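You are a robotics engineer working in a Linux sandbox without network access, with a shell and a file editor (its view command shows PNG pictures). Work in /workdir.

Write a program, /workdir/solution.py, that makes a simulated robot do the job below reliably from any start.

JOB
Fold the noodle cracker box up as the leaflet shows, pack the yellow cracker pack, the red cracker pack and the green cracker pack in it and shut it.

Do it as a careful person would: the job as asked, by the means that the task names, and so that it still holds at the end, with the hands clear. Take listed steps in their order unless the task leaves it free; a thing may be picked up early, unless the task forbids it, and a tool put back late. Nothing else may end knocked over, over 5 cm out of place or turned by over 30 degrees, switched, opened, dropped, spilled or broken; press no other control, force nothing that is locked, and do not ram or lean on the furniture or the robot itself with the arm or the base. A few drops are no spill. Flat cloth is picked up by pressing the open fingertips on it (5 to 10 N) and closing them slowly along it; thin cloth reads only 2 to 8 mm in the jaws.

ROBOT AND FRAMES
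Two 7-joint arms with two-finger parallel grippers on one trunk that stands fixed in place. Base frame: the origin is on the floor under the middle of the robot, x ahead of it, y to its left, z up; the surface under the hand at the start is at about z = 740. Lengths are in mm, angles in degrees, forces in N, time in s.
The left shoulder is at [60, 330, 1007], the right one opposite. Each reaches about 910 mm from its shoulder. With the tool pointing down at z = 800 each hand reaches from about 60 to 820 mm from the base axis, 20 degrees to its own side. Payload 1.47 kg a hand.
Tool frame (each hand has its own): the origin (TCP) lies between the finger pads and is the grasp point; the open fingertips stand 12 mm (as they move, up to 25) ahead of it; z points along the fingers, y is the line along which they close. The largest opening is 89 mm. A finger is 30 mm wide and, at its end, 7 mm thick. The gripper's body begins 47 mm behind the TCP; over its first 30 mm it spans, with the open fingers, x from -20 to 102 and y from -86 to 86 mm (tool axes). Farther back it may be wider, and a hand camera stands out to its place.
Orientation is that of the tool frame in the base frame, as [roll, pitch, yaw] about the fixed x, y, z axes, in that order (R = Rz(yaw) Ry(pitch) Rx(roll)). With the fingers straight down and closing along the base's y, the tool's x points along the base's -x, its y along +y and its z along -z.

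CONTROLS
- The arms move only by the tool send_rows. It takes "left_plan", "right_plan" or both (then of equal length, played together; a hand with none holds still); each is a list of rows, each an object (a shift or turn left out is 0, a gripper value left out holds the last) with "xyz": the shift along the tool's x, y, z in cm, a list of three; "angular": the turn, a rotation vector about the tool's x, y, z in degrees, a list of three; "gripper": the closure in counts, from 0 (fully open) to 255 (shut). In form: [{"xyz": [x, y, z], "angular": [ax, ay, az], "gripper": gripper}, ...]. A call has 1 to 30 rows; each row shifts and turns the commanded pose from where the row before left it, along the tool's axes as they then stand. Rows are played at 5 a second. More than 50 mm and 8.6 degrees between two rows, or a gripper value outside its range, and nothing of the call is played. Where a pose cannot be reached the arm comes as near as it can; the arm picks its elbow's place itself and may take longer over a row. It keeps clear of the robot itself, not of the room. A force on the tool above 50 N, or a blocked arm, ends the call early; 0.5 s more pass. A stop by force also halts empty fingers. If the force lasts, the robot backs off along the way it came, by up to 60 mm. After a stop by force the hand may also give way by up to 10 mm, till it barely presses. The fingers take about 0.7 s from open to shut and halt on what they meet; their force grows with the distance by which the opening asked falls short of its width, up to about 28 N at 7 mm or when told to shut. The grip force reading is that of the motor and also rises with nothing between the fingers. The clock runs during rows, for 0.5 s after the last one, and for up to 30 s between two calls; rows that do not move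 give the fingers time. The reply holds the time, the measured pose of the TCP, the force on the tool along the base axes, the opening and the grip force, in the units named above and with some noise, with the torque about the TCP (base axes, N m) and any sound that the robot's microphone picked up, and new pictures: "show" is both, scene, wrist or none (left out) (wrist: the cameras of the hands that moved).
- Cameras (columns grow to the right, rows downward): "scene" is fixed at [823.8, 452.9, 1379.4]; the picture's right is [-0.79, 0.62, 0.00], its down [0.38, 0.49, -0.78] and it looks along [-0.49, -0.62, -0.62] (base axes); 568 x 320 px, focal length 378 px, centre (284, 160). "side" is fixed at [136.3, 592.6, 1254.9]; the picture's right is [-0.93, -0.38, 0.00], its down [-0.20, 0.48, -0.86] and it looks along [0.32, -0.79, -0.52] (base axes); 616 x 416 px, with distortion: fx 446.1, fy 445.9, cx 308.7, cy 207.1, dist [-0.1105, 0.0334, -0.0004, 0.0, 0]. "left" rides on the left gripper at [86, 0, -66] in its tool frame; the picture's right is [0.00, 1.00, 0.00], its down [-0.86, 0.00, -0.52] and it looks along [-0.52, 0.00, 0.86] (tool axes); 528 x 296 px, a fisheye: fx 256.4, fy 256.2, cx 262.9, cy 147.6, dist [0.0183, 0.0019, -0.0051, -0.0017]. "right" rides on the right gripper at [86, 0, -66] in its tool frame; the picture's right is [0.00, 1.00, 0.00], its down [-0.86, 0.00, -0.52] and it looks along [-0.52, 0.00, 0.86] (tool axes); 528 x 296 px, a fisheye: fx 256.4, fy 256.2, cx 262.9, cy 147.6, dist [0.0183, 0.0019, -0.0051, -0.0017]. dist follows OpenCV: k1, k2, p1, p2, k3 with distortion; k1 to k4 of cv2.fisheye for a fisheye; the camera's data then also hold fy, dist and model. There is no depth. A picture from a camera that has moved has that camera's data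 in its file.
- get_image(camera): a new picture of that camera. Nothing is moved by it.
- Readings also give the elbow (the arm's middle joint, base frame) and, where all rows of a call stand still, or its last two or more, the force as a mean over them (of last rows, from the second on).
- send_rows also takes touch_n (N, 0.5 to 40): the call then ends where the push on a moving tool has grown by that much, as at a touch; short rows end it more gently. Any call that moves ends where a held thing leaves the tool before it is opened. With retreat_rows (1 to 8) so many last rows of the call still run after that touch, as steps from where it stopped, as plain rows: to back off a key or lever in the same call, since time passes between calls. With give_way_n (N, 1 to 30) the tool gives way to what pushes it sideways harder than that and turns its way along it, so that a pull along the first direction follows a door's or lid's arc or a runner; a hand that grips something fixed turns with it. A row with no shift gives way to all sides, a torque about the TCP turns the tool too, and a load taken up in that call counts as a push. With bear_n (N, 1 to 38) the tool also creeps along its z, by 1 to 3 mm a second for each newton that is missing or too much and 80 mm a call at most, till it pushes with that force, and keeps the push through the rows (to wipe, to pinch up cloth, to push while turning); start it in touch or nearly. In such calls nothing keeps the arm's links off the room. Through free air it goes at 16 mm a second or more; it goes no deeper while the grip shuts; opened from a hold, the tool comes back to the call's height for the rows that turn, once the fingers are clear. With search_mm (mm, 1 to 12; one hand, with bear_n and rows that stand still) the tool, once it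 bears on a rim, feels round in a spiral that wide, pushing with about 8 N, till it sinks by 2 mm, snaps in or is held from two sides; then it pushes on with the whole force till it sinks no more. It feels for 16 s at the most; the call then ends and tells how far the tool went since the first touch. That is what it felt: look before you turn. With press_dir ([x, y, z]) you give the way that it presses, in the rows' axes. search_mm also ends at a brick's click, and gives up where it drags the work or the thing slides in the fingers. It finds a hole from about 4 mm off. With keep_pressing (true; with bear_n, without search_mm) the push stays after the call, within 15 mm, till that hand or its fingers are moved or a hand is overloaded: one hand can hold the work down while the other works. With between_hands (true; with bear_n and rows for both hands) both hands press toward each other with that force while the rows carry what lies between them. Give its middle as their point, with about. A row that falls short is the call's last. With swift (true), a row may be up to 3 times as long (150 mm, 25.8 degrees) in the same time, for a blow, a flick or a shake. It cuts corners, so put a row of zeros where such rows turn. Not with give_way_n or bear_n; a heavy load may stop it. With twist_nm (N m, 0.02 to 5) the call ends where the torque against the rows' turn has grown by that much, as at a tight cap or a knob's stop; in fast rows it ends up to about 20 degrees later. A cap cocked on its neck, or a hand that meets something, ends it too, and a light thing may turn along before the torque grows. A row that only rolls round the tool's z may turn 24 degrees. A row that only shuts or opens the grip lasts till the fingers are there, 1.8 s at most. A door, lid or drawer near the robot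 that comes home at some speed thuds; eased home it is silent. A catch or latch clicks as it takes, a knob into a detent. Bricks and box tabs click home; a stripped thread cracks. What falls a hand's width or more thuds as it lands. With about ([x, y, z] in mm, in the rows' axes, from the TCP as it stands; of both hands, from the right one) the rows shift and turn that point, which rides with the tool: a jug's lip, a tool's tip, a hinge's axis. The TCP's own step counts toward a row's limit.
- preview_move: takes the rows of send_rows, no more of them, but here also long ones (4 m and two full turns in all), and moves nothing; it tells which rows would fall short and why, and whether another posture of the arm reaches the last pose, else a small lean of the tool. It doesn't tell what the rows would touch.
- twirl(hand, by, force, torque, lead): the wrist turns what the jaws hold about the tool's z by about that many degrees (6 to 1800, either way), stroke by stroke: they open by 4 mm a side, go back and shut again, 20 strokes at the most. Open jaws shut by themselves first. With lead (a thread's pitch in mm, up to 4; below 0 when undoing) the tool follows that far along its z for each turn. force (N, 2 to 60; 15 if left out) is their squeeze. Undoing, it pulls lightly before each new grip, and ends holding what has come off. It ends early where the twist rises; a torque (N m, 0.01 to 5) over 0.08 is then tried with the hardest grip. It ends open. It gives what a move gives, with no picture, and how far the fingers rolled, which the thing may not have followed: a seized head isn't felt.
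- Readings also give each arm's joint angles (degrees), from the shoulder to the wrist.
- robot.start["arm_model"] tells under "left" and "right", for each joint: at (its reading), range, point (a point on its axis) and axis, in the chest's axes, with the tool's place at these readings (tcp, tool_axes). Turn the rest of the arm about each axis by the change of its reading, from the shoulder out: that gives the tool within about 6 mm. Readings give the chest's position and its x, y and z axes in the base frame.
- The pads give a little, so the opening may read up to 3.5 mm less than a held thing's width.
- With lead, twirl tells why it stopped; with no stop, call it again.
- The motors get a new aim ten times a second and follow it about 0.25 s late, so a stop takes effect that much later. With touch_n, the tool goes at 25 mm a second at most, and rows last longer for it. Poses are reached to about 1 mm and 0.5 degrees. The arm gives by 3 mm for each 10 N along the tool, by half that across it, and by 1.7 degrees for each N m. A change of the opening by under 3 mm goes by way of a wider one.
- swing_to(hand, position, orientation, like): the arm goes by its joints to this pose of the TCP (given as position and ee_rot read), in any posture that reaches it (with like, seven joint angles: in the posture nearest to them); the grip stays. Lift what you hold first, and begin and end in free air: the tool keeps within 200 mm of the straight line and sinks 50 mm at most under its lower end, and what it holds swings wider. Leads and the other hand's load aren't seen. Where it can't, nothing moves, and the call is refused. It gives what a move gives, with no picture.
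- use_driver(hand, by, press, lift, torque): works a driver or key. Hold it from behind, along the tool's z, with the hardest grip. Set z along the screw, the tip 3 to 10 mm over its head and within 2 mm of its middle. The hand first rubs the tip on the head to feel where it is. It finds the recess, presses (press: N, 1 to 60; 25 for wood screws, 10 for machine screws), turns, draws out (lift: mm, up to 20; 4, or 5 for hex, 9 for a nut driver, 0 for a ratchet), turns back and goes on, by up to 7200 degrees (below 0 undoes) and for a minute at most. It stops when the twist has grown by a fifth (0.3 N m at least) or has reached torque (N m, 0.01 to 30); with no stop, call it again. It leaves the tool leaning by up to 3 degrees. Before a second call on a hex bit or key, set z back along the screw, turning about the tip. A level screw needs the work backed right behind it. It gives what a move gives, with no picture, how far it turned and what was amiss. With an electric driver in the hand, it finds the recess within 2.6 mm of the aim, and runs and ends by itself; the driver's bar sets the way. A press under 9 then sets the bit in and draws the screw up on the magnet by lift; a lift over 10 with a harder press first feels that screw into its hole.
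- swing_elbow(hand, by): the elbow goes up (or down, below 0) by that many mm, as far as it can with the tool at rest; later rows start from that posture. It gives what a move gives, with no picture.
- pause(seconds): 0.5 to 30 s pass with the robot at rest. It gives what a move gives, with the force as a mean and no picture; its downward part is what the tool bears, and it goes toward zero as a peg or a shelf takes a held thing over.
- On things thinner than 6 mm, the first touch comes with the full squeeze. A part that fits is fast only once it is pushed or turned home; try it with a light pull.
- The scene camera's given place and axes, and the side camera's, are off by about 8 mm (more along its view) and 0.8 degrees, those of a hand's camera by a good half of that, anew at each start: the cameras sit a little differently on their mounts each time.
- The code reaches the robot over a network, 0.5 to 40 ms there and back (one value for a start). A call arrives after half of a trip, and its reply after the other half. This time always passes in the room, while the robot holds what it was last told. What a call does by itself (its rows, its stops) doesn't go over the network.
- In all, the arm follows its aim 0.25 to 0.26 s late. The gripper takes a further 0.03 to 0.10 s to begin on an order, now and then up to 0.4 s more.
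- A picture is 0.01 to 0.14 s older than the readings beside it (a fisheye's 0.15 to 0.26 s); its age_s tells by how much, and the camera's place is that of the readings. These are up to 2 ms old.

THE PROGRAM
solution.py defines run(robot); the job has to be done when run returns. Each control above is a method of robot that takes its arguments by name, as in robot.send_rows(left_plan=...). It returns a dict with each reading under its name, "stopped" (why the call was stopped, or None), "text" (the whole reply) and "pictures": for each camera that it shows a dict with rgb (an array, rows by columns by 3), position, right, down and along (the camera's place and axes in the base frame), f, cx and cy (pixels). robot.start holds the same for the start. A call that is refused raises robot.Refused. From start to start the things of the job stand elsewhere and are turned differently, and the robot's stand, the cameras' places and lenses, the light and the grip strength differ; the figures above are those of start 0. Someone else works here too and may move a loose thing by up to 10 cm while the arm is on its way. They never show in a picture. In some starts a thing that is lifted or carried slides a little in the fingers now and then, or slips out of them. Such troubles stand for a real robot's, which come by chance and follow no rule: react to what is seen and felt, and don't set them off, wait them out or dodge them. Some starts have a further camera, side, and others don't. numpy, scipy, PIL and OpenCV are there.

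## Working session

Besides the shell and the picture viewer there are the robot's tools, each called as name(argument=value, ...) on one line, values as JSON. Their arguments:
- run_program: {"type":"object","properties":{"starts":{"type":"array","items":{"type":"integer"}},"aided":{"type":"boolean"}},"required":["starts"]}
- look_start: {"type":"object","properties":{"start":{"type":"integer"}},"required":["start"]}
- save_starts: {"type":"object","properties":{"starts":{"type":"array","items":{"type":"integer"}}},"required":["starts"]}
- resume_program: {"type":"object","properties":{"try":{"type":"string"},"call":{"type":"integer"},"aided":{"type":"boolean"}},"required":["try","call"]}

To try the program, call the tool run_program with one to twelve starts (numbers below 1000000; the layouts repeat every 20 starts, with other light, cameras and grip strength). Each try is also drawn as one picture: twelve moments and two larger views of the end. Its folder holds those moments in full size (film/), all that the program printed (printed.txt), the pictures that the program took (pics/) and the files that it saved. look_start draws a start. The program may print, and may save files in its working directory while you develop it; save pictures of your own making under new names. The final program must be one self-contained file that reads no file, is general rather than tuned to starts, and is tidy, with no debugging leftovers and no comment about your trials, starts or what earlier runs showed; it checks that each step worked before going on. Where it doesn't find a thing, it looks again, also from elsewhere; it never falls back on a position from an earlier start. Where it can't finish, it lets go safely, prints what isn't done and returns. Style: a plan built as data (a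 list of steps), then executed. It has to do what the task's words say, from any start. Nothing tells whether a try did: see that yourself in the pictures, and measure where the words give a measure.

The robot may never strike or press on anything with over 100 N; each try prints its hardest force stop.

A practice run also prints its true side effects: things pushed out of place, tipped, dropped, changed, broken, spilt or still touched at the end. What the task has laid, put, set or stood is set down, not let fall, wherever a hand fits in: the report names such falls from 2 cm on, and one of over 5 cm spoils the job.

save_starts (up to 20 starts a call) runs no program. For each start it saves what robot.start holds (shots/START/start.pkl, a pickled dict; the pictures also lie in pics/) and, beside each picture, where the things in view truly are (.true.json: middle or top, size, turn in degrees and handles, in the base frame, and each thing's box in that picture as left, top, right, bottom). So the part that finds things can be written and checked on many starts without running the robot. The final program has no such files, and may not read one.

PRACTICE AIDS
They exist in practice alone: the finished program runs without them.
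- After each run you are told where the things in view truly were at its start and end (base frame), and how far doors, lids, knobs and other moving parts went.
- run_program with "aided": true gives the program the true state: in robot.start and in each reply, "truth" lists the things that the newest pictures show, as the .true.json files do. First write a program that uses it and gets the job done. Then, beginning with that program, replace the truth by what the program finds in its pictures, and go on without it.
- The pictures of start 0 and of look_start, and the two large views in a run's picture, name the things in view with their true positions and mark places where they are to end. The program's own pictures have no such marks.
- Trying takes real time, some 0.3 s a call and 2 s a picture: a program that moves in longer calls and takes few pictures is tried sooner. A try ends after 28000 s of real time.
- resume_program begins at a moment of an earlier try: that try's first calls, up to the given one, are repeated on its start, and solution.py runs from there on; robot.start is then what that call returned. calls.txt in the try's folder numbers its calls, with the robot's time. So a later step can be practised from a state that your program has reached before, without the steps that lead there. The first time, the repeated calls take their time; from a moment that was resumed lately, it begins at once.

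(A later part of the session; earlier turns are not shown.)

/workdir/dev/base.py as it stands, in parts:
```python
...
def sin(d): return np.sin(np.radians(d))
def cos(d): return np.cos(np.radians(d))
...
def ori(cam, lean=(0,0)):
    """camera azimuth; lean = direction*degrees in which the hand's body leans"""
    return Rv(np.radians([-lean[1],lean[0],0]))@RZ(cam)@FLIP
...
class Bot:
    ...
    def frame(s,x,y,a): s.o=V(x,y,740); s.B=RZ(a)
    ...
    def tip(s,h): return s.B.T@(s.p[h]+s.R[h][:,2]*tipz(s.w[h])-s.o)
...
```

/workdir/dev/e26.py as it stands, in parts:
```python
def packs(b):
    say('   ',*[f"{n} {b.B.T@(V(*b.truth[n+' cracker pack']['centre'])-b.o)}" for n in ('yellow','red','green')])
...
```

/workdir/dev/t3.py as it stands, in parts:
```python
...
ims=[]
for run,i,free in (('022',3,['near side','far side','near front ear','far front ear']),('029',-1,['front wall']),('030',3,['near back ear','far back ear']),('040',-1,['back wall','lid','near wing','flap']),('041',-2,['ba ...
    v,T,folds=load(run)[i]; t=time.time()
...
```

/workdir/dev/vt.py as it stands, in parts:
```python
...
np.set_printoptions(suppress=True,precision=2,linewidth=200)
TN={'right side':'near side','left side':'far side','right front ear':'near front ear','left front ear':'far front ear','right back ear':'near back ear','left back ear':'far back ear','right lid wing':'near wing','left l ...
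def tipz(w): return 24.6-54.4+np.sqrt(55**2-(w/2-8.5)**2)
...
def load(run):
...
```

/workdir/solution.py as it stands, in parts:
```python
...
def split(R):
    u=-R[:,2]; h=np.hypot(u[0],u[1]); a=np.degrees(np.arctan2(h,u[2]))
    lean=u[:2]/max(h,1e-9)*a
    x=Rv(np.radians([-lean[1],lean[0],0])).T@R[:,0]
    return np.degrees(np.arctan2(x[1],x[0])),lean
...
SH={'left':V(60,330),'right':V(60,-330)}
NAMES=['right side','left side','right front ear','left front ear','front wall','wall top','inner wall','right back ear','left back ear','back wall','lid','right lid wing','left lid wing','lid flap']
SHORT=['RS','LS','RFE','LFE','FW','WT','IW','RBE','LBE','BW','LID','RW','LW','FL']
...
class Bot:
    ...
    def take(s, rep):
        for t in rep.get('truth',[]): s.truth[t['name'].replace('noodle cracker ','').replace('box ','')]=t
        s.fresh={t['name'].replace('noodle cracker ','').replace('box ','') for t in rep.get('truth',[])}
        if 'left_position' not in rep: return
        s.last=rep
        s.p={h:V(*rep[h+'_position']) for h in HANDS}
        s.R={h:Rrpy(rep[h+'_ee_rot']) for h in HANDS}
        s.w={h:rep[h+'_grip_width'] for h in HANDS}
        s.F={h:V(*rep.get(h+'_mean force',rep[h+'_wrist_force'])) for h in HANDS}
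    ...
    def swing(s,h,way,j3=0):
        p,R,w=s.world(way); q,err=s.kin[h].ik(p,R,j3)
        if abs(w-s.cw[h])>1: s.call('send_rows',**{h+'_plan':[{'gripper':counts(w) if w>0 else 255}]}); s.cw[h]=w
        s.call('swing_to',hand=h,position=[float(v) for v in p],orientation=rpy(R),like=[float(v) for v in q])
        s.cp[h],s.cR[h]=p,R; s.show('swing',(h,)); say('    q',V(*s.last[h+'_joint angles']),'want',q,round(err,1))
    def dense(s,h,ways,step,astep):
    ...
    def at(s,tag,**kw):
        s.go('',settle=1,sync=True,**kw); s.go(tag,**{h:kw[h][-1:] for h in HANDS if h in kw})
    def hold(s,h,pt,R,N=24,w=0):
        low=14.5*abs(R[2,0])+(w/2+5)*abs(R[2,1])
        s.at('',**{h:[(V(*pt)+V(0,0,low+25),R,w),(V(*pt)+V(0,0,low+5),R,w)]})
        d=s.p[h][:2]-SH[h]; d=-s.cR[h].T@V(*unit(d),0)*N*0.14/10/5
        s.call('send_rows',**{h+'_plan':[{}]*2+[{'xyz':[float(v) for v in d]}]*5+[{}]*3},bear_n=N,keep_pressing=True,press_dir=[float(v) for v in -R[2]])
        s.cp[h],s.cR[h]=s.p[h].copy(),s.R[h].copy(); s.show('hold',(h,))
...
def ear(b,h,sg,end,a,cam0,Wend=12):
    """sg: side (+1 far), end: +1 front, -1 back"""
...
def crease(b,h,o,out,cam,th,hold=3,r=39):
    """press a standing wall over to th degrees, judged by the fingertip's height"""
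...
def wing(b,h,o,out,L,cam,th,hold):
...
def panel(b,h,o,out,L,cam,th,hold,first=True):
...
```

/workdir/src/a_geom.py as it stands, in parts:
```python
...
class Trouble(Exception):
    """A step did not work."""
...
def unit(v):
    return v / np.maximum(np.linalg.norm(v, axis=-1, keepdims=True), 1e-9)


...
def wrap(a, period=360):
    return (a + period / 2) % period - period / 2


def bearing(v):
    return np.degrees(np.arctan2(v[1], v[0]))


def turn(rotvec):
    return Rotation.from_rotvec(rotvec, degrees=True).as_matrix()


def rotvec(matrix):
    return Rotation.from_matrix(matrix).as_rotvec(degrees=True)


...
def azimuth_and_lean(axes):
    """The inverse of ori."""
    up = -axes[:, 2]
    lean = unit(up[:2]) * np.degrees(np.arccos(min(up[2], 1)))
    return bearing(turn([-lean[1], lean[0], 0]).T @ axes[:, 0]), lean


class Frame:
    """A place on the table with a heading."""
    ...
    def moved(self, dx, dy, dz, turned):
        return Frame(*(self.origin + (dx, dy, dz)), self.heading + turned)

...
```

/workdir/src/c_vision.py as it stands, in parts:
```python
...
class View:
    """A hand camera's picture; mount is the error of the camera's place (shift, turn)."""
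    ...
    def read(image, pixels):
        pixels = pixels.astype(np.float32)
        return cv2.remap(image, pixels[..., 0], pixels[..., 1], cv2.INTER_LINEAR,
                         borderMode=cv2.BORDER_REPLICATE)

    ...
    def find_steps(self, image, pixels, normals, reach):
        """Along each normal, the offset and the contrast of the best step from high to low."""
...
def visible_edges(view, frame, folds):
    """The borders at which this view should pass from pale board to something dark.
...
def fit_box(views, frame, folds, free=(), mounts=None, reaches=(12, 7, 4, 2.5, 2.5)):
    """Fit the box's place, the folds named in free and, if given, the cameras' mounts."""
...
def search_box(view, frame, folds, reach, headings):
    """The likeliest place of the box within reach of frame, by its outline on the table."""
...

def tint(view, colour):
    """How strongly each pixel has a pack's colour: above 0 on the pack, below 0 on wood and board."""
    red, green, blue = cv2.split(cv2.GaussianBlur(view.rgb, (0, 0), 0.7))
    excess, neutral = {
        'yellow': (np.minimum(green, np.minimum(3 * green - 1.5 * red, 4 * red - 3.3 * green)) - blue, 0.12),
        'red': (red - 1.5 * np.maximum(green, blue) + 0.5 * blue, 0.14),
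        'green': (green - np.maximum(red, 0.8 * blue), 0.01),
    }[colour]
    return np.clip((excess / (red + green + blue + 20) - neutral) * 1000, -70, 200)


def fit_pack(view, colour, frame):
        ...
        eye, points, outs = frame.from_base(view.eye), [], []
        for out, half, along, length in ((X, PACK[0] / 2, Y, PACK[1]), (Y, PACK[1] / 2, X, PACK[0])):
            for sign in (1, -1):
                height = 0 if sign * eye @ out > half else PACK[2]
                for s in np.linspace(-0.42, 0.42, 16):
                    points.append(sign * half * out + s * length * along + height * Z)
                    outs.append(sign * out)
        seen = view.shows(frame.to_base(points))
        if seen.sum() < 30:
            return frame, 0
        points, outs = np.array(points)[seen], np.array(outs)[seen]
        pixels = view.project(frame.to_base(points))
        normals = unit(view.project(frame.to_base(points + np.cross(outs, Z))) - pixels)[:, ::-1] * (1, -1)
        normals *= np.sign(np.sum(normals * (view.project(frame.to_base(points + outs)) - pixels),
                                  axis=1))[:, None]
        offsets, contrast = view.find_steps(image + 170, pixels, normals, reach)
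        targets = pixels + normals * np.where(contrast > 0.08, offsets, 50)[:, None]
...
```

```bash
cd /workdir; cat runs/044*/log.txt | cut -c1-150; python3 - <<'E'
import json,glob,numpy as np,pickle
np.set_printoptions(suppress=True,precision=0,linewidth=200)
m=pickle.load(open('shots/2/start.pkl','rb'))['arm_model']
print(np.array(m['left']['range']).T, np.array(m['right']['range']).T)
for s in range(20):
    T={}
    for f in glob.glob(f'shots/{s}/pics/*.true.json'):
        d=json.load(open(f)); d=d if isinstance(d,list) else d.get('things',d)
        for t in d: T[t['name']]=t
    b=T['noodle cracker box']; P=[T[c+' cracker pack'] for c in('yellow','red','green') if c+' cracker pack' in T]
    a=np.radians(5); ys=[]
    for p in P:
        y=np.radians(p['yaw']); u=np.array([np.cos(y),np.sin(y)]); v=np.array([-u[1],u[0]])
        for s1 in np.linspace(-1,1,9):
            for s2 in(-1,1):
                q=np.array(p['centre'][:2])+u*62.5*s1+v*26*s2-(385,0)
                X=q@(np.cos(a),np.sin(a)); Y=q@(-np.sin(a),np.cos(a))
                if abs(X)<125: ys.append(Y-228)
    L=[t for n,t in T.items() if 'leaflet' in n]
    print(s,b['centre'][:2],b['yaw']%360-180,[(p['centre'][:2]) for p in P],'y',round(min(ys+[0])),[(l.get('centre') or l.get('top'),l.get('yaw')) for l in L][:1])
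E
```

```text
  2    3s swing    L[299.5 260.5 309.9] F[0.3 0.2 0.6] w0 box[ 487. -130.    1.]-9/0 
    q [  16.5  -45.1    0.   136.3   -0.2   88.8 -163.7] want [  16.3  -45.     0.   136.3    0.    88.7 -163.7] 0.0
  4    6s swing    R[ 290.  -200.3  310.2] F[-0.2  0.9 -0.5] w0 box[ 487. -130.    1.]-9/0 
    q [  28.8  -42.2    0.2  134.8    0.4   87.3 -150.9] want [  29.5  -42.1    0.   134.7    0.    87.4 -150.6] 0.0
0 8 8 0 [-0. -1. -0.] F [-0.2  2.6  5.1] moved [  1.8 -24.    1. ]
0 22 8 0 [0. 1. 0.] F [-0.3  0.2 -0.2] moved [ 3.9 13.8  1. ]
0 22 2 0 [-0. -1. -0.] F [-1.2  6.3 18.6] moved [  2.2 -27.    1. ]
0 10 25 0 [0. 1. 0.] F [-2.8 -4.8 13.4] moved [ 2.  25.6  1. ]
    (held-thing stop, going on)
60 10 8 0 [-0. -1. -0.] F [-0.8  3.8  8.8] moved [  4.6 -32.7   2. ]
60 25 8 0 [0. 1. 0.] F [1.  0.5 0.5] moved [3.3 5.5 1. ]
0 12 8 25 [-0. -1. -0.] F [-1.4  3.1 13.9] moved [  1.4 -24.    1. ]
0 12 8 45 [0. 1. 0.] F [-0.2 -4.3 11. ] moved [ 4.3 26.9  1. ]
0 22 8 0 [-1. -0. -0.] F [ 6.3  1.  15.7] moved [-25.5   1.5   1. ]
    (held-thing stop, going on)
[[-175. -116. -175.   -3. -175.  -95. -175.]
 [ 175.  118.  175.  181.  175.  178.  175.]] [[-175. -116. -175.   -3. -175.  -95. -175.]
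 [ 175.  118.  175.  181.  175.  178.  175.]]
0 [450.0, -268.0] -32.0 [[365.0, 56.0], [417.0, 181.0], [625.0, 97.0]] y -216 []
1 [388.0, -211.0] 3.0 [[407.0, 53.0], [385.0, 191.0], [566.0, 61.0]] y -221 []
2 [431.0, -72.0] 6.0 [[332.0, 180.0], [356.0, 298.0], [537.0, 257.0]] y -82 [([712.0, -77.0, 873.0], -93.0)]
3 [397.0, -180.0] 0.0 [[263.0, 73.0], [305.0, 209.0], [536.0, 189.0]] y -206 []
4 [373.0, -91.0] -9.0 [[310.0, 179.0], [342.0, 297.0], [585.0, 274.0]] y -79 []
5 [482.0, -188.0] -31.0 [[352.0, 91.0], [407.0, 201.0], [579.0, 80.0]] y -160 []
6 [472.0, -82.0] -10.0 [[319.0, 173.0], [379.0, 285.0], [598.0, 301.0]] y -88 [([728.0, -107.0, 873.0], -98.0)]
7 [412.0, -139.0] -11.0 [[428.0, 85.0], [396.0, 205.0], [612.0, 215.0]] y -195 []
8 [500.0, -138.0] 4.0 [[308.0, 95.0], [255.0, 237.0], [452.0, 246.0]] y -164 []
9 [413.0, -185.0] -22.0 [[324.0, 42.0], [296.0, 214.0], [498.0, 177.0]] y -228 []
10 [372.0, -185.0] 10.0 [[296.0, 74.0], [264.0, 200.0], [550.0, 171.0]] y -192 [([715.0, -230.0, 873.0], -106.0)]
11 [437.0, -174.0] -10.0 [[398.0, 75.0], [385.0, 222.0], [568.0, 142.0]] y -184 []
12 [395.0, -134.0] -3.0 [[407.0, 103.0], [405.0, 223.0], [589.0, 224.0]] y -165 []
13 [404.0, -216.0] 22.0 [[351.0, 81.0], [474.0, 85.0], [282.0, 88.0]] y -218 []
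14 [487.0, -130.0] -9.0 [[330.0, 119.0], [374.0, 245.0], [598.0, 181.0]] y -141 []
15 [499.0, -191.0] -7.0 [[431.0, 118.0], [444.0, 223.0], [588.0, 81.0]] y -162 [([801.0, -239.0, 873.0], -93.0)]
16 [454.0, -158.0] 21.0 [[389.0, 67.0], [371.0, 185.0], [663.0, 72.0]] y -201 [([764.0, -267.0, 873.0], -81.0)]
17 [403.0, -192.0] 14.0 [[418.0, 78.0], [353.0, 172.0], [571.0, 149.0]] y -187 [([758.0, -158.0, 873.0], -99.0)]
18 [442.0, -292.0] -32.0 [[344.0, 33.0], [386.0, 220.0], [566.0, -1.0]] y -237 []
19 [370.0, -202.0] 9.0 [[357.0, 48.0], [306.0, 154.0], [552.0, 100.0]] y -207 []
```

```bash
cd /workdir; cat >> src/c_vision.py <<'E'
E
python3 - <<'E'
p='/workdir/src/c_vision.py'
s=open(p).read()
new='''def scan_fold(view, frame, folds, name, angles):
    """The angle of one fold at which the box's borders best lie on steps in the picture."""
    def support(angle):
        panels, _, pixels, normals = visible_edges(view, frame, {**folds, name: angle})
        if not len(panels):
            return 0
        offsets, contrast = view.find_steps(view.green, pixels, normals, 3)
        return np.sum(np.where(contrast > 0.12, 1 - (offsets / 3.5) ** 2, -0.7))

    return max(sorted(angles, key=lambda angle: abs(angle - folds[name])), key=support)


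def measure_box(view, frame, folds, loose, unsure):
    """Fit the box near frame, or wherever it has gone, with its loose folds.

    The folds named in unsure may have any angle.
    """
    def fit_from(start):
        fit = fit_box([view], start, folds, loose)
        if not unsure or not fit.share:
            return fit
        found = fit.folds
        for name in unsure:
            found[name] = scan_fold(view, fit.frame, found, name, range(-36, 125, 4))
        return fit_box([view], fit.frame, found, loose, reaches=(5, 3, 2.5))

    fit = fit_from(frame)
    if fit.share < 0.6:
        other = fit_from(search_box(view, frame, folds, 140, range(-42, 43, 6)))
        fit = max(fit, other, key=lambda f: f.share)
    return fit


def tint('''
s=s.replace('def tint(',new,1)
s=s.replace("if seen.sum() < 30:","if seen.sum() < 22:")
open(p,'w').write(s)
E
cat > src/d_arms.py <<'E'

# --------------------------------------------------------------- the arms

HANDS = ('left', 'right')
OTHER = {'left': 'right', 'right': 'left'}
SHOULDER = {'left': vec(60, 330, 0), 'right': vec(60, -330, 0)}
TABLE = 740

Pose = namedtuple('Pose', 'tip axes width')     # tip: midway between the fingertips


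def down(x, y, z, camera, width=0, lean=(0, 0)):
    return Pose(vec(x, y, z), ori(camera, lean), width)


def shifted(pose, shift):
    return pose._replace(tip=pose.tip + shift)


def at_height(pose, height):
    return pose._replace(tip=vec(*pose.tip[:2], height))


def pad_pose(point, axes, width, facing):
    """The pose in which the finger whose pad faces this way ends at the point."""
    across = axes[:, 1] * np.sign(axes[:, 1] @ facing)
    return Pose(point + across * width / 2, axes, width)


def finger_length(width):
    """How far the fingertips stand ahead of the TCP."""
    return np.sqrt(55 ** 2 - (width / 2 - 8.5) ** 2) - 29.8


def tcp(pose):
    return pose.tip - pose.axes[:, 2] * finger_length(pose.width)


def outward(hand, pose):
    """The bearing of the wrist from the shoulder; the camera cannot turn through its opposite."""
    return bearing(pose.tip - pose.axes[:, 2] * 270 - SHOULDER[hand])


def coordinates(hand, pose):
    """A pose as numbers between which the hand can go straight."""
    camera, lean = azimuth_and_lean(pose.axes)
    middle = outward(hand, pose)
    return np.r_[pose.tip, middle + wrap(camera - middle), pose.width, lean]


def rows_through(poses):
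    rows = []
    for before, after in zip(poses, poses[1:]):
        row = {'xyz': (before.axes.T @ (tcp(after) - tcp(before)) / 10).tolist(),
               'angular': rotvec(before.axes.T @ after.axes).tolist()}
        if abs(after.width - before.width) > 1e-6:
            row['gripper'] = int(np.clip(round((88.7 - after.width) / 0.348), 0, 255))
        rows.append(row)
    return rows


class Arms:
    """Moves the hands.  It takes and gives poses and forces in its frame, which is the box's."""

    def __init__(self, robot):
        self.robot, self.reply, self.heard = robot, robot.start, ''
        self.frame = Frame(0, 0, TABLE, 0)
        self.aim = {hand: self.measured(hand, self.width(hand)) for hand in HANDS}

    def call(self, control, **arguments):
        try:
            self.reply = getattr(self.robot, control)(**arguments)
        except self.robot.Refused as refusal:
            raise Trouble(f'the robot refused a move: {refusal}') from None
        self.heard += self.reply.get('heard') or ''

    def to_base(self, pose):
        return Pose(self.frame.to_base(pose.tip), self.frame.axes @ pose.axes, pose.width)

    def from_base(self, pose):
        return Pose(self.frame.from_base(pose.tip), self.frame.axes.T @ pose.axes, pose.width)

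    def width(self, hand):
        return self.reply[f'{hand}_grip_width']

    def measured(self, hand, width):
        axes = Rotation.from_euler('xyz', self.reply[f'{hand}_ee_rot'], degrees=True).as_matrix()
        return Pose(self.reply[f'{hand}_position'] + axes[:, 2] * finger_length(width), axes, width)

    def actual(self, hand):
        return self.from_base(self.measured(hand, self.width(hand)))

    def aimed(self, hand):
        return self.from_base(self.aim[hand])

    def force(self, hand):
        return self.reply.get(f'{hand}_mean force', self.reply[f'{hand}_wrist_force']) @ self.frame.axes

    def pressing(self, hand):
        return f'{hand}_still pressing with' in self.reply

    def resync(self, *hands):
        """Take the measured pose as the one from which the next rows start."""
        for hand in hands:
            self.aim[hand] = self.measured(hand, self.aim[hand].width)

    def subdivide(self, goals, step, sweep):
        last, poses = self.aim, []
        for goal in goals:
            ends = {hand: (coordinates(hand, last[hand]), coordinates(hand, goal[hand])) for hand in goal}
            rows = max(max(np.linalg.norm(b[:3] - a[:3]) / step,
                           (abs(b[3] - a[3]) + np.linalg.norm(b[5:] - a[5:])) / sweep)
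                       for a, b in ends.values())
            count = max(1, int(np.ceil(rows - 1e-3)))
            for part in np.arange(1, count + 1) / count:
                between = {hand: a + (b - a) * part for hand, (a, b) in ends.items()}
                poses.append({hand: down(*c[:5], c[5:]) for hand, c in between.items()})
            last = goal
        return poses

    def move(self, ways, step=40, sweep=8, settle=0, touch=None, carrying=False):
        """Take each hand through its poses, all in step; False if a touch ended the move."""
        goals = [dict(zip(ways, map(self.to_base, poses))) for poses in zip(*ways.values())]
        goals += goals[-1:] * settle
        for _ in range(20):
            goals = self.subdivide(goals, step, sweep)
            plans = {f'{hand}_plan': rows_through([self.aim[hand]] + [g[hand] for g in goals[:30]])
                     for hand in ways}
            self.call('send_rows', **plans, **({'touch_n': touch} if touch else {}))
            stop = self.reply['stopped'] or ''
            row = re.search(r'row (\d+)', stop)
            played = min(int(row.group(1)) if row else 30, len(goals))
            self.aim.update(goals[played - 1])
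            short = any('out of reach' in key for key in self.reply)
            if stop or short:
                self.resync(*ways)
            if 'as was asked' in stop:
                return False
            if short or stop and (carrying or 'held thing' not in stop):
                self.aim.update({hand: self.measured(hand, self.width(hand)) for hand in ways})
                raise Trouble(stop or 'a pose is out of reach')
            goals = goals[played - bool(stop):]
            if not goals:
                return True
        raise Trouble('a move does not come to its end')

    def go(self, hand, *poses, **options):
        return self.move({hand: poses}, **options)

    def reach(self, hand, *poses, **options):
        """Go through free air, and correct what the last pose is off by."""
        self.go(hand, *poses, settle=1, **options)
        self.resync(hand)
        self.go(hand, poses[-1])

    def rise(self, hand, height):
        pose = self.aimed(hand)
        if pose.tip[2] < height - 5:
            self.go(hand, at_height(pose, height))
            self.resync(hand)

    def travel(self, hand, goal, height, settle=0):
        """Rise to this height, cross over, and come down at the goal."""
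        self.rise(hand, height)
        over = [at_height(goal, height)] if goal.tip[2] < height else []
        self.go(hand, *over, goal, settle=settle)
        self.resync(hand)

    def grip(self, hand, width, settle=2):
        self.go(hand, self.aimed(hand)._replace(width=width), settle=settle)

    def swing(self, hand, pose, joints):
        self.grip(hand, pose.width, settle=0)
        pose = self.to_base(pose)
        angles = Rotation.from_matrix(pose.axes).as_euler('xyz', degrees=True)
        self.call('swing_to', hand=hand, position=tcp(pose).tolist(), orientation=angles.tolist(),
                  like=joints)
        self.resync(hand)

    def keep_pressing(self, hand, force):
        """Press straight down and stay so; the arm is drawn in by what the load bends it out."""
        pose = self.aim[hand]
        inward = -unit((pose.tip - SHOULDER[hand]) * (1, 1, 0))
        draw = {'xyz': (pose.axes.T @ inward * force * 0.0028).tolist()}
        self.call('send_rows', **{f'{hand}_plan': [{}] * 2 + [draw] * 5 + [{}] * 3},
                  bear_n=force, keep_pressing=True, press_dir=(-pose.axes[2]).tolist())
        self.resync(hand)

    def pause(self, seconds):
        if seconds:
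            self.call('pause', seconds=seconds)

    def view(self, hand, mount):
        """A picture from this hand's camera, with balls that cover what the hands hide."""
        picture = self.robot.get_image(camera=hand)['pictures'][hand]
        blobs = []
        for which in HANDS:
            pose = self.measured(which, self.width(which))
            balls = [((0, sign * (pose.width / 2 + y), -z), radius) for sign in (1, -1)
                     for y, z, radius in ((4, 8, 18), (8, 28, 22), (12, 55, 28))]
            balls.append(((0, 0, -98), 45))
            if which != hand:
                balls += [((86, 0, -103), 42), ((0, 0, -163), 65), ((0, 0, -243), 75), ((0, 0, -323), 90)]
            blobs += [(pose.tip + pose.axes @ centre, radius) for centre, radius in balls]
        return View(hand, picture, blobs, mount)
E
python3 - <<'E'
import pickle,glob
for run in ('040','041','024','036'):
    D=pickle.load(open(glob.glob(f'/workdir/runs/{run}*')[0]+'/log.pkl','rb'))
    seen=set()
    for r in D['hist']:
        for k in r:
            if ('reach' in k or 'short' in k or 'press' in k) and k not in seen: seen.add(k); print(run,k,'=>',r[k])
        if r.get('stopped') and r['stopped'][20:40] not in seen: seen.add(r['stopped'][20:40]); print(run,r['stopped'])
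E
cut -c1-160 runs/041*/log.txt | grep -v "^ *[0-9]* *[0-9]*s \(above\|beside\)" | head -48
```

```text
040 left_still pressing with => 24
040 left hand out of reach, approached as far as the arm can => row 21 (row 21: the arm is stretched; short by 4.0 mm and 3.0 degrees)
040 right hand out of reach, approached as far as the arm can => row 2 (row 2: the arm would meet the other arm; short by 32.0 mm and 4.0 degrees)
041 left hand out of reach, approached as far as the arm can => row 2 (row 2: the arm is stretched; short by 23.0 mm and 4.0 degrees)
024 right_still pressing with => 24
  5  498s grip     L[ 22.6 164.8   6.5] F[-0.2 -0.  -0.2] w52 box[0. 0. 1.]0/0 RS=91 LS=91 FW=90 WT=80 IW=99 RBE=88 LBE=87 BW?39 LID=25 RW=52 FL=99
  6  500s lift     L[ 21.7 163.9  67.7] F[-0.1  0.1  0. ] w52 box[0. 0. 1.]0/0 RS=91 LS=91 FW=90 WT=80 IW=99 RBE=88 LBE=87 BW?39 LID=25 RW=52 FL=99
  9  504s set      L[-40.3  -1.6  14.9] F[-1.   3.7 13.3] w52 box[-1.   0.1  1. ]0/0 RS=91 LS=91 FW=90 WT=80 IW=99 RBE=88 LBE=87 BW=39 LID=25 RW=52 FL=99
 14  513s grip     L[ 11.1 304.1   7.4] F[-0.1 -0.   0.1] w52 box[0. 0. 1.]0/0 RS?91 LS?91 FW=90 WT=80 IW=99 RBE?88 LBE?87 BW?39 LID=25 RW=52 FL=99
 15  515s lift     L[ 10.7 304.   69.9] F[-0.5  0.  -0.2] w52 box[0. 0. 1.]0/0 RS?91 LS?91 FW=90 WT=80 IW=99 RBE?88 LBE?87 BW?39 LID=25 RW=52 FL=99
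 18  520s set      L[40.2 -2.5 10.2] F[-0.3  0.7 -0.7] w52 box[0. 0. 1.]0/0 RS=91 LS=91 FW=90 WT=80 IW=99 RBE=88 LBE=87 BW=39 LID=25 RW=52 FL=99
 25  529s spread   L[ 0.8 -2.4 18.2] F[ 0.  -0.   0.1] w37 box[0. 0. 1.]0/0 RS=91 LS=91 FW=90 WT=80 IW=99 RBE=88 LBE=87 BW=39 LID=25 RW=52 LW?53 FL=99
    yellow [-51.3  -2.4  13. ] red [53.9 -3.8 13. ] green [182.7 161.6  10. ]
 30  534s spread   L[ 0.2 -1.4 13.9] F[ 0.1 -0.1  0. ] w36 box[0. 0. 1.]0/0 RS=91 LS=91 FW=90 WT=80 IW=99 RBE=88 LBE=87 BW=39 LID=25 RW=52 LW?53 FL=99
    yellow [-57.3  -2.   13. ] red [57.9 -3.  13. ] green [182.7 161.6  10. ]
 35  540s spread   L[ 0.1 -2.5 10.9] F[ 0.1  0.3 -0.1] w36 box[0. 0. 1.]0/0 RS=91 LS=91 FW=90 WT=80 IW=99 RBE=88 LBE=87 BW=39 LID=25 RW=52 LW?53 FL=99
    yellow [-58.3  -1.9  13. ] red [58.9 -3.1 13. ] green [182.7 161.6  10. ]
 40  546s spread   L[ 0.1 -0.9  8. ] F[ 0.1 -0.1 -0.1] w36 box[0. 0. 1.]0/0 RS=91 LS=91 FW=90 WT=80 IW=99 RBE=88 LBE=87 BW=39 LID=25 RW=52 LW?53 FL=99
    yellow [-58.3  -1.9  13. ] red [58.9 -3.1 13. ] green [182.7 161.6  10. ]
 45  552s spread   L[ 0.3 -1.7 15.4] F[-0.4  0.7  2.9] w58 box[0. 0. 1.]0/0 RS=91 LS=91 FW=90 WT=80 IW=99 RBE=88 LBE=87 BW=39 LID=25 RW=52 LW?53 FL=99
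    yellow [-63.3  -2.6  13. ] red [62.9 -3.4 13. ] green [182.7 161.6  10. ]
 50  559s grip     L[182.1 161.4  12.2] F[ 0.3 -0.1 -0.5] w52 box[0. 0. 1.]0/0 RS?91 LS=91 FW=90 WT=80 IW=99 RBE?88 LBE=87 BW?39 LID=25 RW=52 LW?53 FL=99
 51  561s lift     L[183.  161.5  74.9] F[-0.1  0.1 -0.4] w52 box[0. 0. 1.]0/0 RS?91 LS=91 FW=90 WT=80 IW=99 RBE=88 LBE=87 BW?39 LID=25 RW=52 LW?53 FL=99
 54  566s set      L[ 0.7 -2.2 15.5] F[-0.4  0.7  2. ] w52 box[0. 0. 1.]0/0 RS=91 LS=91 FW=90 WT=80 IW=99 RBE=88 LBE=87 BW=39 LID=25 RW=52 LW?53 FL=99
    yellow [-63.3  -2.6  13. ] red [64.9 -3.5 13. ] green [ 0.9 -1.1 13. ]
 60  574s grab     L[-0.2 82.7 27. ] F[-0.2  0.3 -0.2] w10 box[-0.1 -1.   1. ]0/0 RS=91 LS=91 FW=90 WT=80 IW=100 RBE=88 LBE=87 BW=38 LID=25 RW=52 LW?53 FL=99
 61  576s carry    L[ 0.1 82.1 26.9] F[-0.7 -0.3  4.6] w10 box[ 0.9 -1.1  1. ]0/0 RS=91 LS=91 FW=90 WT=80 IW=101 RBE=88 LBE=87 BW=38 LID?25 RW=52 LW?53 FL=99
    yellow [-62.5  -2.6  13. ] red [65.9 -3.8 13. ] green [ 0.8 -2.1 13. ]
 64  579s moved    L[ -0.6  83.2 117.1] F[ 0.1  1.2 -0.7] w27 R[-143.8 -330.4  239.9] F[0.8 0.2 0.1] w0 box[ 0.9 -1.1  1. ]0/0 RS=91 LS=91 FW=90 WT=78 IW=101 RB
 66  585s ready    L[ 150.6 -102.   219.7] F[-0.6 -0.6 -0.6] w0 R[-149.7 -119.5  239.7] F[ 0.5 -0.2  0.2] w0 box[0. 0. 1.]0/0 RS=91 LS=91 FW?90 WT=78 IW?101 RBE
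 67  587s SHORT    L[ 152.2 -144.6  223.8] F[ 0.5  0.3 -0.8] w0 R[-152.9 -165.4  227.6] F[0.3 0.4 0.4] w0 box[0. 0. 1.]0/0 RS=91 LS=91 FW?90 WT=78 IW?101 RBE=88
FAILED reach
```

```bash
cd /workdir; cat > src/e_hinge.py <<'E'

# --------------------------------------------------------------- lifting a flat panel

Hold = namedtuple('Hold', 'hand x y camera lean')
Lift = namedtuple('Lift', 'hold camera along length push overfold width seconds least')

FLOOR_HOLD = Hold('right', 15, -58, -90, (0, -12))

# Board springs back to about half of its fold, so each panel is folded well past its place.
# The wings alone are left springy: their push on the sides is what keeps the lid shut.
LIFTS = {
    'near side': Lift(Hold('left', 55, 45, 80, (10, 8)), -90, 10, WALL, (12, 12), 168, 30, 4, 80),
    'far side': Lift(Hold('right', -55, -40, -90, (-10, -8)), 90, -5, WALL, (12, 12), 168, 30, 4, 80),
    'inner wall': Lift(FLOOR_HOLD, 0, 0, INNER, (11, 18), 150, 70, 1.5, 55),
    'far wing': Lift(Hold('left', -30, -175, 80, (0, 12)), -90, -205, WING, (15, 15), 106, 40, 0, 42),
    'near wing': Lift(Hold('left', 30, -175, 80, (0, 12)), -90, -205, WING, (15, 15), 106, 40, 0, 42),
    'flap': Lift(Hold('left', 0, -185, 80, (0, 12)), 0, 0, FLAP, (15, 15), 172, 40, 4, 90),
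}


class Hinge:
    """A crease that lies on the table, and the finger pad that folds the panel beyond it."""

    def __init__(self, arms, name):
        self.arms, self.lift, self.out = arms, LIFTS[name], PANELS[name].out
        self.hand, self.length = OTHER[self.lift.hold.hand], self.lift.length
        self.point = PANELS[name].crease + abs(np.cross(Z, self.out)) * self.lift.along

    def pose(self, reach, height, width=70):
        axes = ori(self.lift.camera, 3 * self.out[:2])
        return pad_pose(self.point + self.out * reach + Z * height, axes, width, -self.out)

    def pad(self):
        """The reach and the height at which the end of the pad truly is."""
        pose = self.arms.actual(self.hand)
        end = pad_pose(pose.tip, pose.axes, pose.width, self.out).tip - self.point
        return end @ self.out, end[2]

    def push(self):
        return self.arms.force(self.hand) @ self.out

    def catch_edge(self, edge, height, force):
        """Push the pad against the panel's cut edge; gives the reach and the height aimed at."""
        arms, hand = self.arms, self.hand
        arms.reach(hand, self.pose(edge + 7, height + 25), self.pose(edge + 7, height + 2.7), step=25)
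        arms.reach(hand, self.pose(edge + 5, height), step=3)
        sag = -0.25 * cos(outward(hand, arms.aim[hand]) - arms.frame.heading - bearing(self.out))
        reach, level = edge - 4, 2 * height - self.pad()[1] + 3 * sag
        for _ in range(5):
            arms.go(hand, self.pose(reach, level), step=3)
            if self.push() > force - 2:
                break
            more = min(4, (force - self.push()) / 1.8)
            reach, level = reach - more, level + sag * more + np.clip(height - self.pad()[1], 0, 0.8)
        return reach, level

    def pry(self):
        """Break the crease: the pad lifts the edge by friction, as far as it holds."""
        length = self.length
        reach, level = self.catch_edge(length, 0.3, self.lift.push[0] + 1)
        bite = length - reach
        for angles in ((3, 6), (10, 14, 18), (22, 26, 30), (35, 39, 44)):
            way = [self.pose((length - bite) * cos(t),
                             level + length * sin(t) - max(bite - 4, 0) * 0.7 * sin(max(t - 14, 0)))
                   for t in angles]
            self.arms.go(self.hand, *way, step=5)
            if self.push() < 2.5:
                break
            force = self.arms.force(self.hand) @ (self.out * cos(angles[-1]) + Z * sin(angles[-1]))
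            bite += np.clip((np.interp(angles[-1], (0, 24), self.lift.push) - force) / 1.6, -2, 3)
        self.arms.go(self.hand, self.pose(length - 6, 36), self.pose(length + 10, 36))

    def stand_up(self, angle):
        """Push the panel upright from this angle, with the end of the pad well under its edge."""
        length, slack = self.length, 0
        edge, level = length * cos(angle), max(1.5, length * sin(angle) - 12)
        if angle < 35:
            reach, level = self.catch_edge(edge + 2, level, 7)
            slack = (reach - self.pad()[0]) / cos(angle)
            self.point = self.point + self.out * np.clip(self.pad()[0] - edge, -3, 3)
        else:
            self.arms.reach(self.hand, self.pose(edge + 16, 75), self.pose(edge + 16, level), step=25)
        way = [self.pose((length + slack) * cos(t) + 1.5 * sin(t),
                         min(level + length * (sin(t) - sin(angle)), length - 11))
               for t in (17, 25, 33, 42, 52, 63, 75, 88) if t > min(angle + 4, 80)]
        self.arms.go(self.hand, *way, step=6)
        if angle < 35 and self.push() < 2:
            raise Trouble('the panel slipped off the finger')

    def fold_over(self):
        """Press the upright panel over, keep it there, and let it come back."""
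        arms, hand, lift = self.arms, self.hand, self.lift

        def on_face(t, deeper=0):
            radius = self.length - 9
            return self.pose(radius * cos(t) + 1.5 * sin(t),
                             1.5 + radius * sin(t) - 1.5 * cos(t) - deeper, lift.width)

        way = [on_face(t) for t in (110, 125, 140, 155) if t < lift.overfold - 5]
        arms.go(hand, *way, on_face(lift.overfold), step=6)
        deeper = 0
        for _ in range(2 if lift.seconds else 0):
            lag = self.pad()[1] - 1.5 - (self.length - 9) * sin(lift.overfold) + 1.5 * cos(lift.overfold)
            if lag < 1 or arms.force(hand)[2] > 30:
                break
            deeper += min(lag, 5)
            arms.go(hand, on_face(lift.overfold, deeper), step=2)
        arms.pause(lift.seconds)
        height = self.length - 7
        arms.go(hand, *way[-2::-2], self.pose(0, height, 50), self.pose(30, height, 60),
                self.pose(35, 75, 60), step=15)
E
cat > src/f_job.py <<'E'

# --------------------------------------------------------------- the job

# Places of the middle of the box at which both hands reach what they have to: x, heading.
WORK_X, WORK_HEADING = 385, 5
SHUTTING_PLACE = (376, 20)
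PACK_Y = -5

SURVEY = {
    'left': (down(300, 210, 310, 180), [27, -41, 0, 134, 0, 87, -153]),
    'right': (down(290, -200, 310, 180), [29, -42, 0, 135, 0, 87, -150]),
}
PACK_LOOKOUTS = [(300, 210, 310, 180), (430, 130, 290, 180), (420, 150, 290, 0), (440, 0, 290, -90)]
BLANK_LOOKOUTS = [(290, -200, 310, 180), (380, -260, 300, 180), (400, -300, 300, -90)]
CALIBRATION = {
    'right': [(-70, -150, 210, -170), (-10, -170, 170, -90), (50, -110, 190, 0)],
    'left': [(-80, 30, 210, -170), (-30, 20, 200, -90), (30, 50, 170, 0), (-30, 60, 170, 80)],
}
LOCKED_FRONT = {'near side': 91, 'far side': 91, 'near front ear': 90, 'far front ear': 90,
                'front wall': 90, 'wall top': 84, 'inner wall': 96}


def check(condition, complaint):
    if not condition:
        raise Trouble(complaint)


def side_of(name):
    return -1 if name.startswith('near') else 1


def front_pad(y, z, lean, width):
    """The left hand astride the front wall, the end of its outer pad at y and z."""
    return pad_pose(vec(0, y, z), ori(0, (0, lean)), width, -Y)


def on_lid(back_wall, lid, along, inside):
    """The point so far along the lid and so far off its inner face, at these folds."""
    slope = back_wall + lid
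    return vec(0, -FRONT_Y - WALL * cos(back_wall) - along * cos(slope) + inside * sin(slope),
               CARD / 2 + WALL * sin(back_wall) + along * sin(slope) + inside * cos(slope))


class Job:
    """What is known of the box and the packs, and the steps that work on them."""

    def __init__(self, robot):
        self.arms = Arms(robot)
        self.mounts = {hand: np.zeros(6) for hand in HANDS}
        self.folds = dict.fromkeys(PANELS, 0.0)
        self.loose = set()      # the folds that may change by themselves
        self.station = None     # where the box ought to be
        self.holding = None     # how a hand holds the box now
        self.locked = False
        self.headroom = 100
        self.packs = {}

    # ---- looking

    def view(self, hand):
        return self.arms.view(hand, self.mounts[hand])

    def in_base(self, x, y, height, camera):
        return self.arms.from_base(down(x, y, self.arms.frame.origin[2] + height, camera))

    def find_box(self, hand, lookout, *unsure):
        """Find the box and its loose folds anew; the unsure ones may have any angle."""
        self.loose.update(unsure)
        for higher in (0, 50, 100):
            self.arms.travel(hand, shifted(lookout, Z * higher), self.headroom, settle=1)
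            loose = sorted(self.loose)
            fit = measure_box(self.view(hand), self.arms.frame, self.folds, loose, unsure)
            if fit.share > 0.5 and fit.count > 40:
                self.arms.frame = fit.frame
                self.folds.update({name: fit.folds[name] for name, doubt in zip(loose, fit.doubt[3:])
                                   if doubt < 4 or name in unsure})
                return
        raise Trouble('the box is not to be seen')

    def look(self, hand, lookout, *unsure):
        self.find_box(hand, lookout, *unsure)
        check(self.arms.frame.gap(self.station) < 45, 'the box has been moved')

    def check_fold(self, name, least):
        check(self.folds[name] >= least, f'the {name} stands at {self.folds[name]:.0f} degrees only')

    def search_packs(self, colours):
        """Look over the whole table, from one lookout after the other."""
        missing = list(colours)
        for lookout in PACK_LOOKOUTS:
            self.arms.travel('left', self.in_base(*lookout), 250, settle=1)
            view = self.view('left')
            for colour in list(missing):
                place = find_pack(view, colour, vec(450, 80, self.arms.frame.origin[2]), 330)
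                if place:
                    self.packs[colour] = place
                    missing.remove(colour)
            if not missing:
                return
        raise Trouble(f'the {missing[0]} pack is not to be seen')

    def see_pack(self, view, colour, reach):
        """Find a pack anew near its last place, on the table or in the box."""
        place = find_pack(view, colour, self.packs[colour].origin, reach)
        if place:
            x, y, z = self.arms.frame.from_base(place.origin)
            floor = CARD if abs(x) < SIDE_X and abs(y) < FRONT_Y else 0
            self.packs[colour] = fit_pack(view, colour, place.moved(0, 0, floor - z, 0))[0]
        return bool(place)

    # ---- holding

    def let_go(self):
        """Open what pinches, and raise both hands clear of the box."""
        self.holding = None
        for hand in HANDS:
            if 1.5 < self.arms.width(hand) < 26 and self.arms.aimed(hand).tip[2] < self.headroom:
                self.arms.grip(hand, 28)
            self.arms.rise(hand, self.arms.aimed(hand).tip[2] + 30 * self.arms.pressing(hand))
            self.arms.rise(hand, self.headroom)

    def clear_hands(self):
        self.let_go()
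        height = max(150, self.headroom)
        self.arms.move({'left': [down(0, 130, height, 0)],
                        'right': [down(-20 if height < 200 else -150, -250, height, -90)]})
        self.arms.resync(*HANDS)

    def hold_down(self, hold, lookout, *unsure):
        """Have one hand press the board to the table while the other looks from its lookout."""
        arms, hand = self.arms, hold.hand
        if self.holding != hold or not arms.pressing(hand):
            self.clear_hands()
            arms.travel(OTHER[hand], lookout, self.headroom)
            pose = down(hold.x, hold.y, 0, hold.camera, 0, hold.lean)
            pose = at_height(pose, CARD + 5 + abs(pose.axes[2, :2]) @ (14.5, 5))
            arms.travel(hand, at_height(pose, 65), self.headroom)
            check(arms.go(hand, pose, touch=8), 'something is in the way of the holding hand')
            arms.reach(hand, pose)
            arms.keep_pressing(hand, 24)
            self.holding = hold
        self.look(OTHER[hand], lookout, *unsure)
        check(arms.pressing(hand) and np.linalg.norm(arms.actual(hand).tip[:2] - hold[1:3]) < 16,
              'the holding hand is not in its place')

    def pinch_front(self, x=0):
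        """Have the left hand hold the box by its finished front wall."""
        if self.holding == x:
            return
        self.clear_hands()
        self.find_box('left', down(x + 30, 110, 135, 0, 30))
        pose = down(x, 83, 27 if self.headroom > 200 else 18, 0, 28)
        self.arms.reach('left', at_height(pose, 62))
        check(self.arms.go('left', pose, touch=8), 'the fingers do not fit over the front wall')
        self.arms.grip('left', 0, settle=3)
        self.arms.resync('left')
        check(6 < self.arms.width('left') < 15, 'the front wall is not in the fingers')
        self.holding = x

    # ---- moving the box

    def move_box(self):
        """Bring the box to its station."""
        for _ in range(9):
            if self.arms.frame.gap(self.station) < 16:
                return
            if self.locked:
                self.carry_box()
            else:
                self.drag_blank()
        check(self.arms.frame.gap(self.station) < 28, 'the box cannot be brought to its place')

    def drag_blank(self):
        """One stroke with both hands' fingertips; the board follows only part of it."""
        arms = self.arms
        spots = {'left': down(0, 50, 0, 50, 60), 'right': down(0, -190, 0, -90, 60)}
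        self.let_go()
        arms.move({hand: [at_height(pose, self.headroom), at_height(pose, CARD + 6)]
                   for hand, pose in spots.items()}, step=30, settle=1)
        arms.resync(*HANDS)
        heights = dict.fromkeys(HANDS, CARD + 2)
        for _ in range(8):
            arms.move({hand: [at_height(spots[hand], heights[hand])] for hand in HANDS}, step=2)
            missing = {hand: 8.5 - arms.force(hand)[2] for hand in HANDS}
            if max(missing.values()) < 1.5:
                break
            heights = {hand: heights[hand] - min(missing[hand] / 3, 2.5) for hand in HANDS}
        else:
            raise Trouble('the fingertips do not find the blank')
        felt = np.mean([arms.actual(hand).tip[2] for hand in HANDS]) - 2.7
        start = arms.frame
        shift = start.from_base(self.station.origin) * (1, 1, 0)
        turned = wrap(self.station.heading - start.heading)
        gain = min(1.35, 140 / (np.linalg.norm(shift) + 2.5 * abs(turned)))
        ways = {hand: [] for hand in HANDS}
        for part in np.linspace(0, gain, 6)[1:]:
            axes = turn(Z * turned * part)
            for hand, pose in spots.items():
                tip = axes @ at_height(pose, heights[hand]).tip + shift * part
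                ways[hand].append(Pose(tip, axes @ pose.axes, pose.width))
        arms.move(ways, step=8, sweep=2)
        arms.move({hand: [at_height(way[-1], self.headroom)] for hand, way in ways.items()})
        arms.resync(*HANDS)
        arms.frame = start.moved(*(start.axes @ shift)[:2] * 0.7 * gain, felt, turned * 0.7 * gain)
        arms.travel('left', down(0, 130, 150, 50, 60), self.headroom)
        self.find_box('right', down(0, -160, 190, -90, 60))

    def carry_box(self):
        self.pinch_front()
        pose, self.arms.frame = self.arms.aimed('left'), self.station
        self.arms.go('left', pose, step=15, sweep=3)
        self.let_go()
        self.find_box('left', down(30, 110, 135, 0, 30))

    def free_y(self, front):
        """How far to the left the box may stand with this much room before the packs."""
        axes = Frame(WORK_X, 0, 0, WORK_HEADING)
        rim = [(x, y, 0) for x in np.linspace(-62, 62, 9) for y in (-26, 26)]
        points = axes.from_base(np.vstack([pack.to_base(rim) for pack in self.packs.values()]))
        return min(points[abs(points[:, 0]) < 125, 1], default=1000) - front

    def set_station(self, x, y):
        self.station = Frame(x, y, self.arms.frame.origin[2], WORK_HEADING)
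        self.move_box()

    # ---- the steps

    def survey(self):
        self.arms.frame = Frame(0, 0, TABLE, 0)
        for hand, (pose, joints) in SURVEY.items():
            self.arms.swing(hand, pose, joints)
        self.search_packs(PACK_COLOURS)
        for lookout in BLANK_LOOKOUTS:
            self.arms.travel('right', self.in_base(*lookout), 250, settle=1)
            view = self.view('right')
            frame = search_box(view, Frame(430, -180, TABLE, 0), self.folds, 240, range(0, 360, 6))
            fit = fit_box([view], frame, self.folds)
            if fit.share > 0.5 and fit.count > 100:
                self.arms.frame = Frame(*fit.frame.origin, wrap(fit.frame.heading))
                return
        raise Trouble('the blank is not to be seen')

    def place_blank(self):
        self.set_station(WORK_X, np.clip(self.free_y(228), -250, -130))

    def calibrate(self):
        """The flat blank, seen from several sides, tells how each camera sits on its hand."""
        views = []
        for hand, lookouts in CALIBRATION.items():
            self.clear_hands()
            for lookout in lookouts:
                self.arms.travel(hand, down(*lookout), self.headroom, settle=1)
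                views.append(self.view(hand))
        mounts = dict(self.mounts)
        fit = fit_box(views, self.arms.frame, self.folds, (), mounts, (14, 9, 6, 4, 2.5, 2.5, 2))
        check(fit.share > 0.75, 'the pictures of the blank do not agree')
        self.mounts, self.arms.frame = mounts, fit.frame

    def fold_panel(self, name):
        """Lift a panel that lies on the table, and crease it."""
        lift, hinge = LIFTS[name], Hinge(self.arms, name)
        lookout = down(*(hinge.point + hinge.out * 15)[:2], 125, lift.camera, 70)
        self.hold_down(lift.hold, lookout, name)
        for tries in range(4):
            if self.folds[name] > 5:
                break
            check(tries < 3, f'the {name} does not come up')
            hinge.pry()
            self.hold_down(lift.hold, lookout, name)
        hinge.stand_up(self.folds[name])
        hinge.fold_over()
        self.folds[name] = 0.55 * lift.overfold
        ears = [ear for ear, panel in PANELS.items() if panel.parent == name]
        self.look(hinge.hand, lookout, name, *ears)
        self.check_fold(name, lift.least)

    def fold_ear(self, name):
        """One finger backs the side wall while the other sweeps the ear round and squeezes it."""
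        sign, end = side_of(name), PANELS[name].out
        hand, lookout = 'left' if end[1] > 0 else 'right', down(sign * 125, end[1] * 85, 125, 0, 60)
        if hand == 'left':
            self.hold_down(FLOOR_HOLD, lookout)
        else:
            self.pinch_front()
            self.look(hand, lookout)
        wall = np.clip(self.folds[PANELS[name].parent], 80, 94)
        up, inward = vec(sign * cos(wall), 0, sin(wall)), vec(-sign * sin(wall), 0, cos(wall))
        backing = vec(sign * SIDE_X, 0, CARD / 2) + end * (EAR_Y - 25)

        def pose(angle, width, height=22, gap=0):
            pad = backing - inward * (2 + gap + 15 * cos(angle)) + up * height
            return Pose(pad + (end * cos(angle) + inward * sin(angle)) * width / 2,
                        ori(sign * end[1] * angle, (sign * (90 - wall), 0)), width)

        self.arms.reach(hand, pose(-50, 58, 85, 5), pose(-50, 58, 60, 5))
        self.arms.go(hand, pose(-50, 58, 22, 5), pose(-25, 56, 22, 3), pose(0, 57), pose(20, 58),
                     pose(45, 56), pose(70, 44), pose(90, 14), step=12, settle=3)
        self.arms.go(hand, pose(90, 18, 40, 1), pose(90, 18, 85, 1), step=20)
        self.folds[name] = 87
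        self.look(hand, lookout, name)
        self.check_fold(name, 72)

    def raise_front_wall(self):
        """Pull the front wall up by the inner wall, which stands on it like a handle."""
        lookout = down(20, 150, 125, 0, 60)
        self.hold_down(FLOOR_HOLD, lookout)

        def pose(angle, width):
            lean, radius = angle / 3, INNER_Y - FRONT_Y
            return down(0, FRONT_Y + radius * cos(angle) - 18 * sin(lean),
                        CARD / 2 + radius * sin(angle) + 18 * cos(lean), 0, width, (0, -lean))

        self.arms.reach('left', down(0, 150, 75, 0, 60), down(0, 148, 19.5, 0, 60), step=20)
        self.arms.go('left', pose(0, 30), pose(0, 0), step=4, settle=2)
        check(self.arms.width('left') > 1.5, 'the inner wall is not in the fingers')
        self.arms.go('left', *[pose(angle, 0) for angle in (10, 20, 30, 40, 50, 60, 45, 30)],
                     pose(30, 70), step=8, settle=2)
        self.folds['front wall'] = 24
        self.look('left', lookout, 'front wall', 'inner wall')
        self.check_fold('front wall', 12)

    def square_side(self, name):
        """Push a side wall upright, so that the inner wall can pass over its ear."""
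        out = X * side_of(name)

        def pose(reach, height):
            return pad_pose(out * (SIDE_X + reach) + (0, 40, height), ori(90, 3 * out[:2]), 60, -out)

        self.arms.travel('left', pose(22, 90), self.headroom)
        self.arms.go('left', pose(22, 34), pose(4, 34), pose(-2, 34), step=12, settle=2)
        self.arms.go('left', pose(15, 34), pose(15, 90), step=20)

    def roll_inner_wall(self):
        """The outer finger holds the front wall up; the inner one takes the inner wall round."""
        arms, angle, radius = self.arms, self.folds['front wall'], INNER_Y - FRONT_Y
        behind = FRONT_Y + radius * cos(angle) + 10
        low = min(radius * sin(angle) - 6, 36)
        arms.travel('left', front_pad(behind + 2, 75, 3, 70), self.headroom)
        arms.reach('left', front_pad(behind, low, 3, 70), step=15)
        way = [front_pad(FRONT_Y + radius * cos(t), radius * sin(t) - 9, 3, 70)
               for t in (28, 36, 44, 52) if t > angle]
        arms.go('left', *way, front_pad(min(108, behind), 37, 3, 70), front_pad(90.5, 36, 3, 70),
                front_pad(91.5, 36, 52, 72), step=8)
        # The inner wall's slope, the finger's distance along it, the hand's lean, the wall's crease.
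        for slope, along, lean, y, z in (
                (155, 33, 49, 88, 56.5), (165, 31, 40, 88, 56.5), (180, 32, 28, 88, 56.5),
                (200, 33, 16, 87, 56.5), (220, 35, 6, 85, 56), (235, 36, 0, 83, 55),
                (248, 36, 0, 81.5, 54), (258, 36, 0, 80.5, 53), (265, 35, 0, 80, 52), (270, 35, 0, 80, 51)):
            y, z = y + along * cos(slope) + sin(slope), z + along * sin(slope) - cos(slope)
            width = (89 - y) / cos(lean)
            arms.go('left', front_pad(89, z - width * sin(lean), lean, width), step=4, sweep=5)
            check(arms.force('left')[2] < 22, 'the inner wall jams on an ear')
        arms.go('left', front_pad(83, 16, 0, 0), settle=3)
        arms.go('left', front_pad(83, 11, 0, 0), step=2, settle=3)

    def press_tabs_home(self):
        """The right hand presses the wall top flat while the left one guides the inner wall."""
        arms, self.holding = self.arms, None
        arms.rise('right', 35)
        arms.rise('right', 95)
        check(arms.width('left') < 14, 'the inner wall does not close on the ears')
        arms.resync('left')
        guide = arms.aimed('left')._replace(width=10.5)
        thumb = down(-72, guide.tip[1] + 2.5, 56.5, -90, 0, (-25, 0))
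        arms.reach('right', shifted(thumb, (-6, -40, 45)), shifted(thumb, Z * 13))
        arms.go('right', thumb, step=3)
        arms.grip('left', 10.5, settle=3)
        arms.heard, depth = '', 0
        for _ in range(12):
            depth += np.clip((41 - arms.force('right')[2]) / 5, -1, 3)
            arms.move({'left': [shifted(guide, -Z * min(0.4 * depth, 6))],
                       'right': [shifted(thumb, (0.25 * depth, 0, -depth))]}, step=2)
            if 'click' in arms.heard:
                break
        arms.pause(1)
        arms.go('left', shifted(guide, -Z * 6)._replace(width=13), settle=3)
        arms.pause(2)
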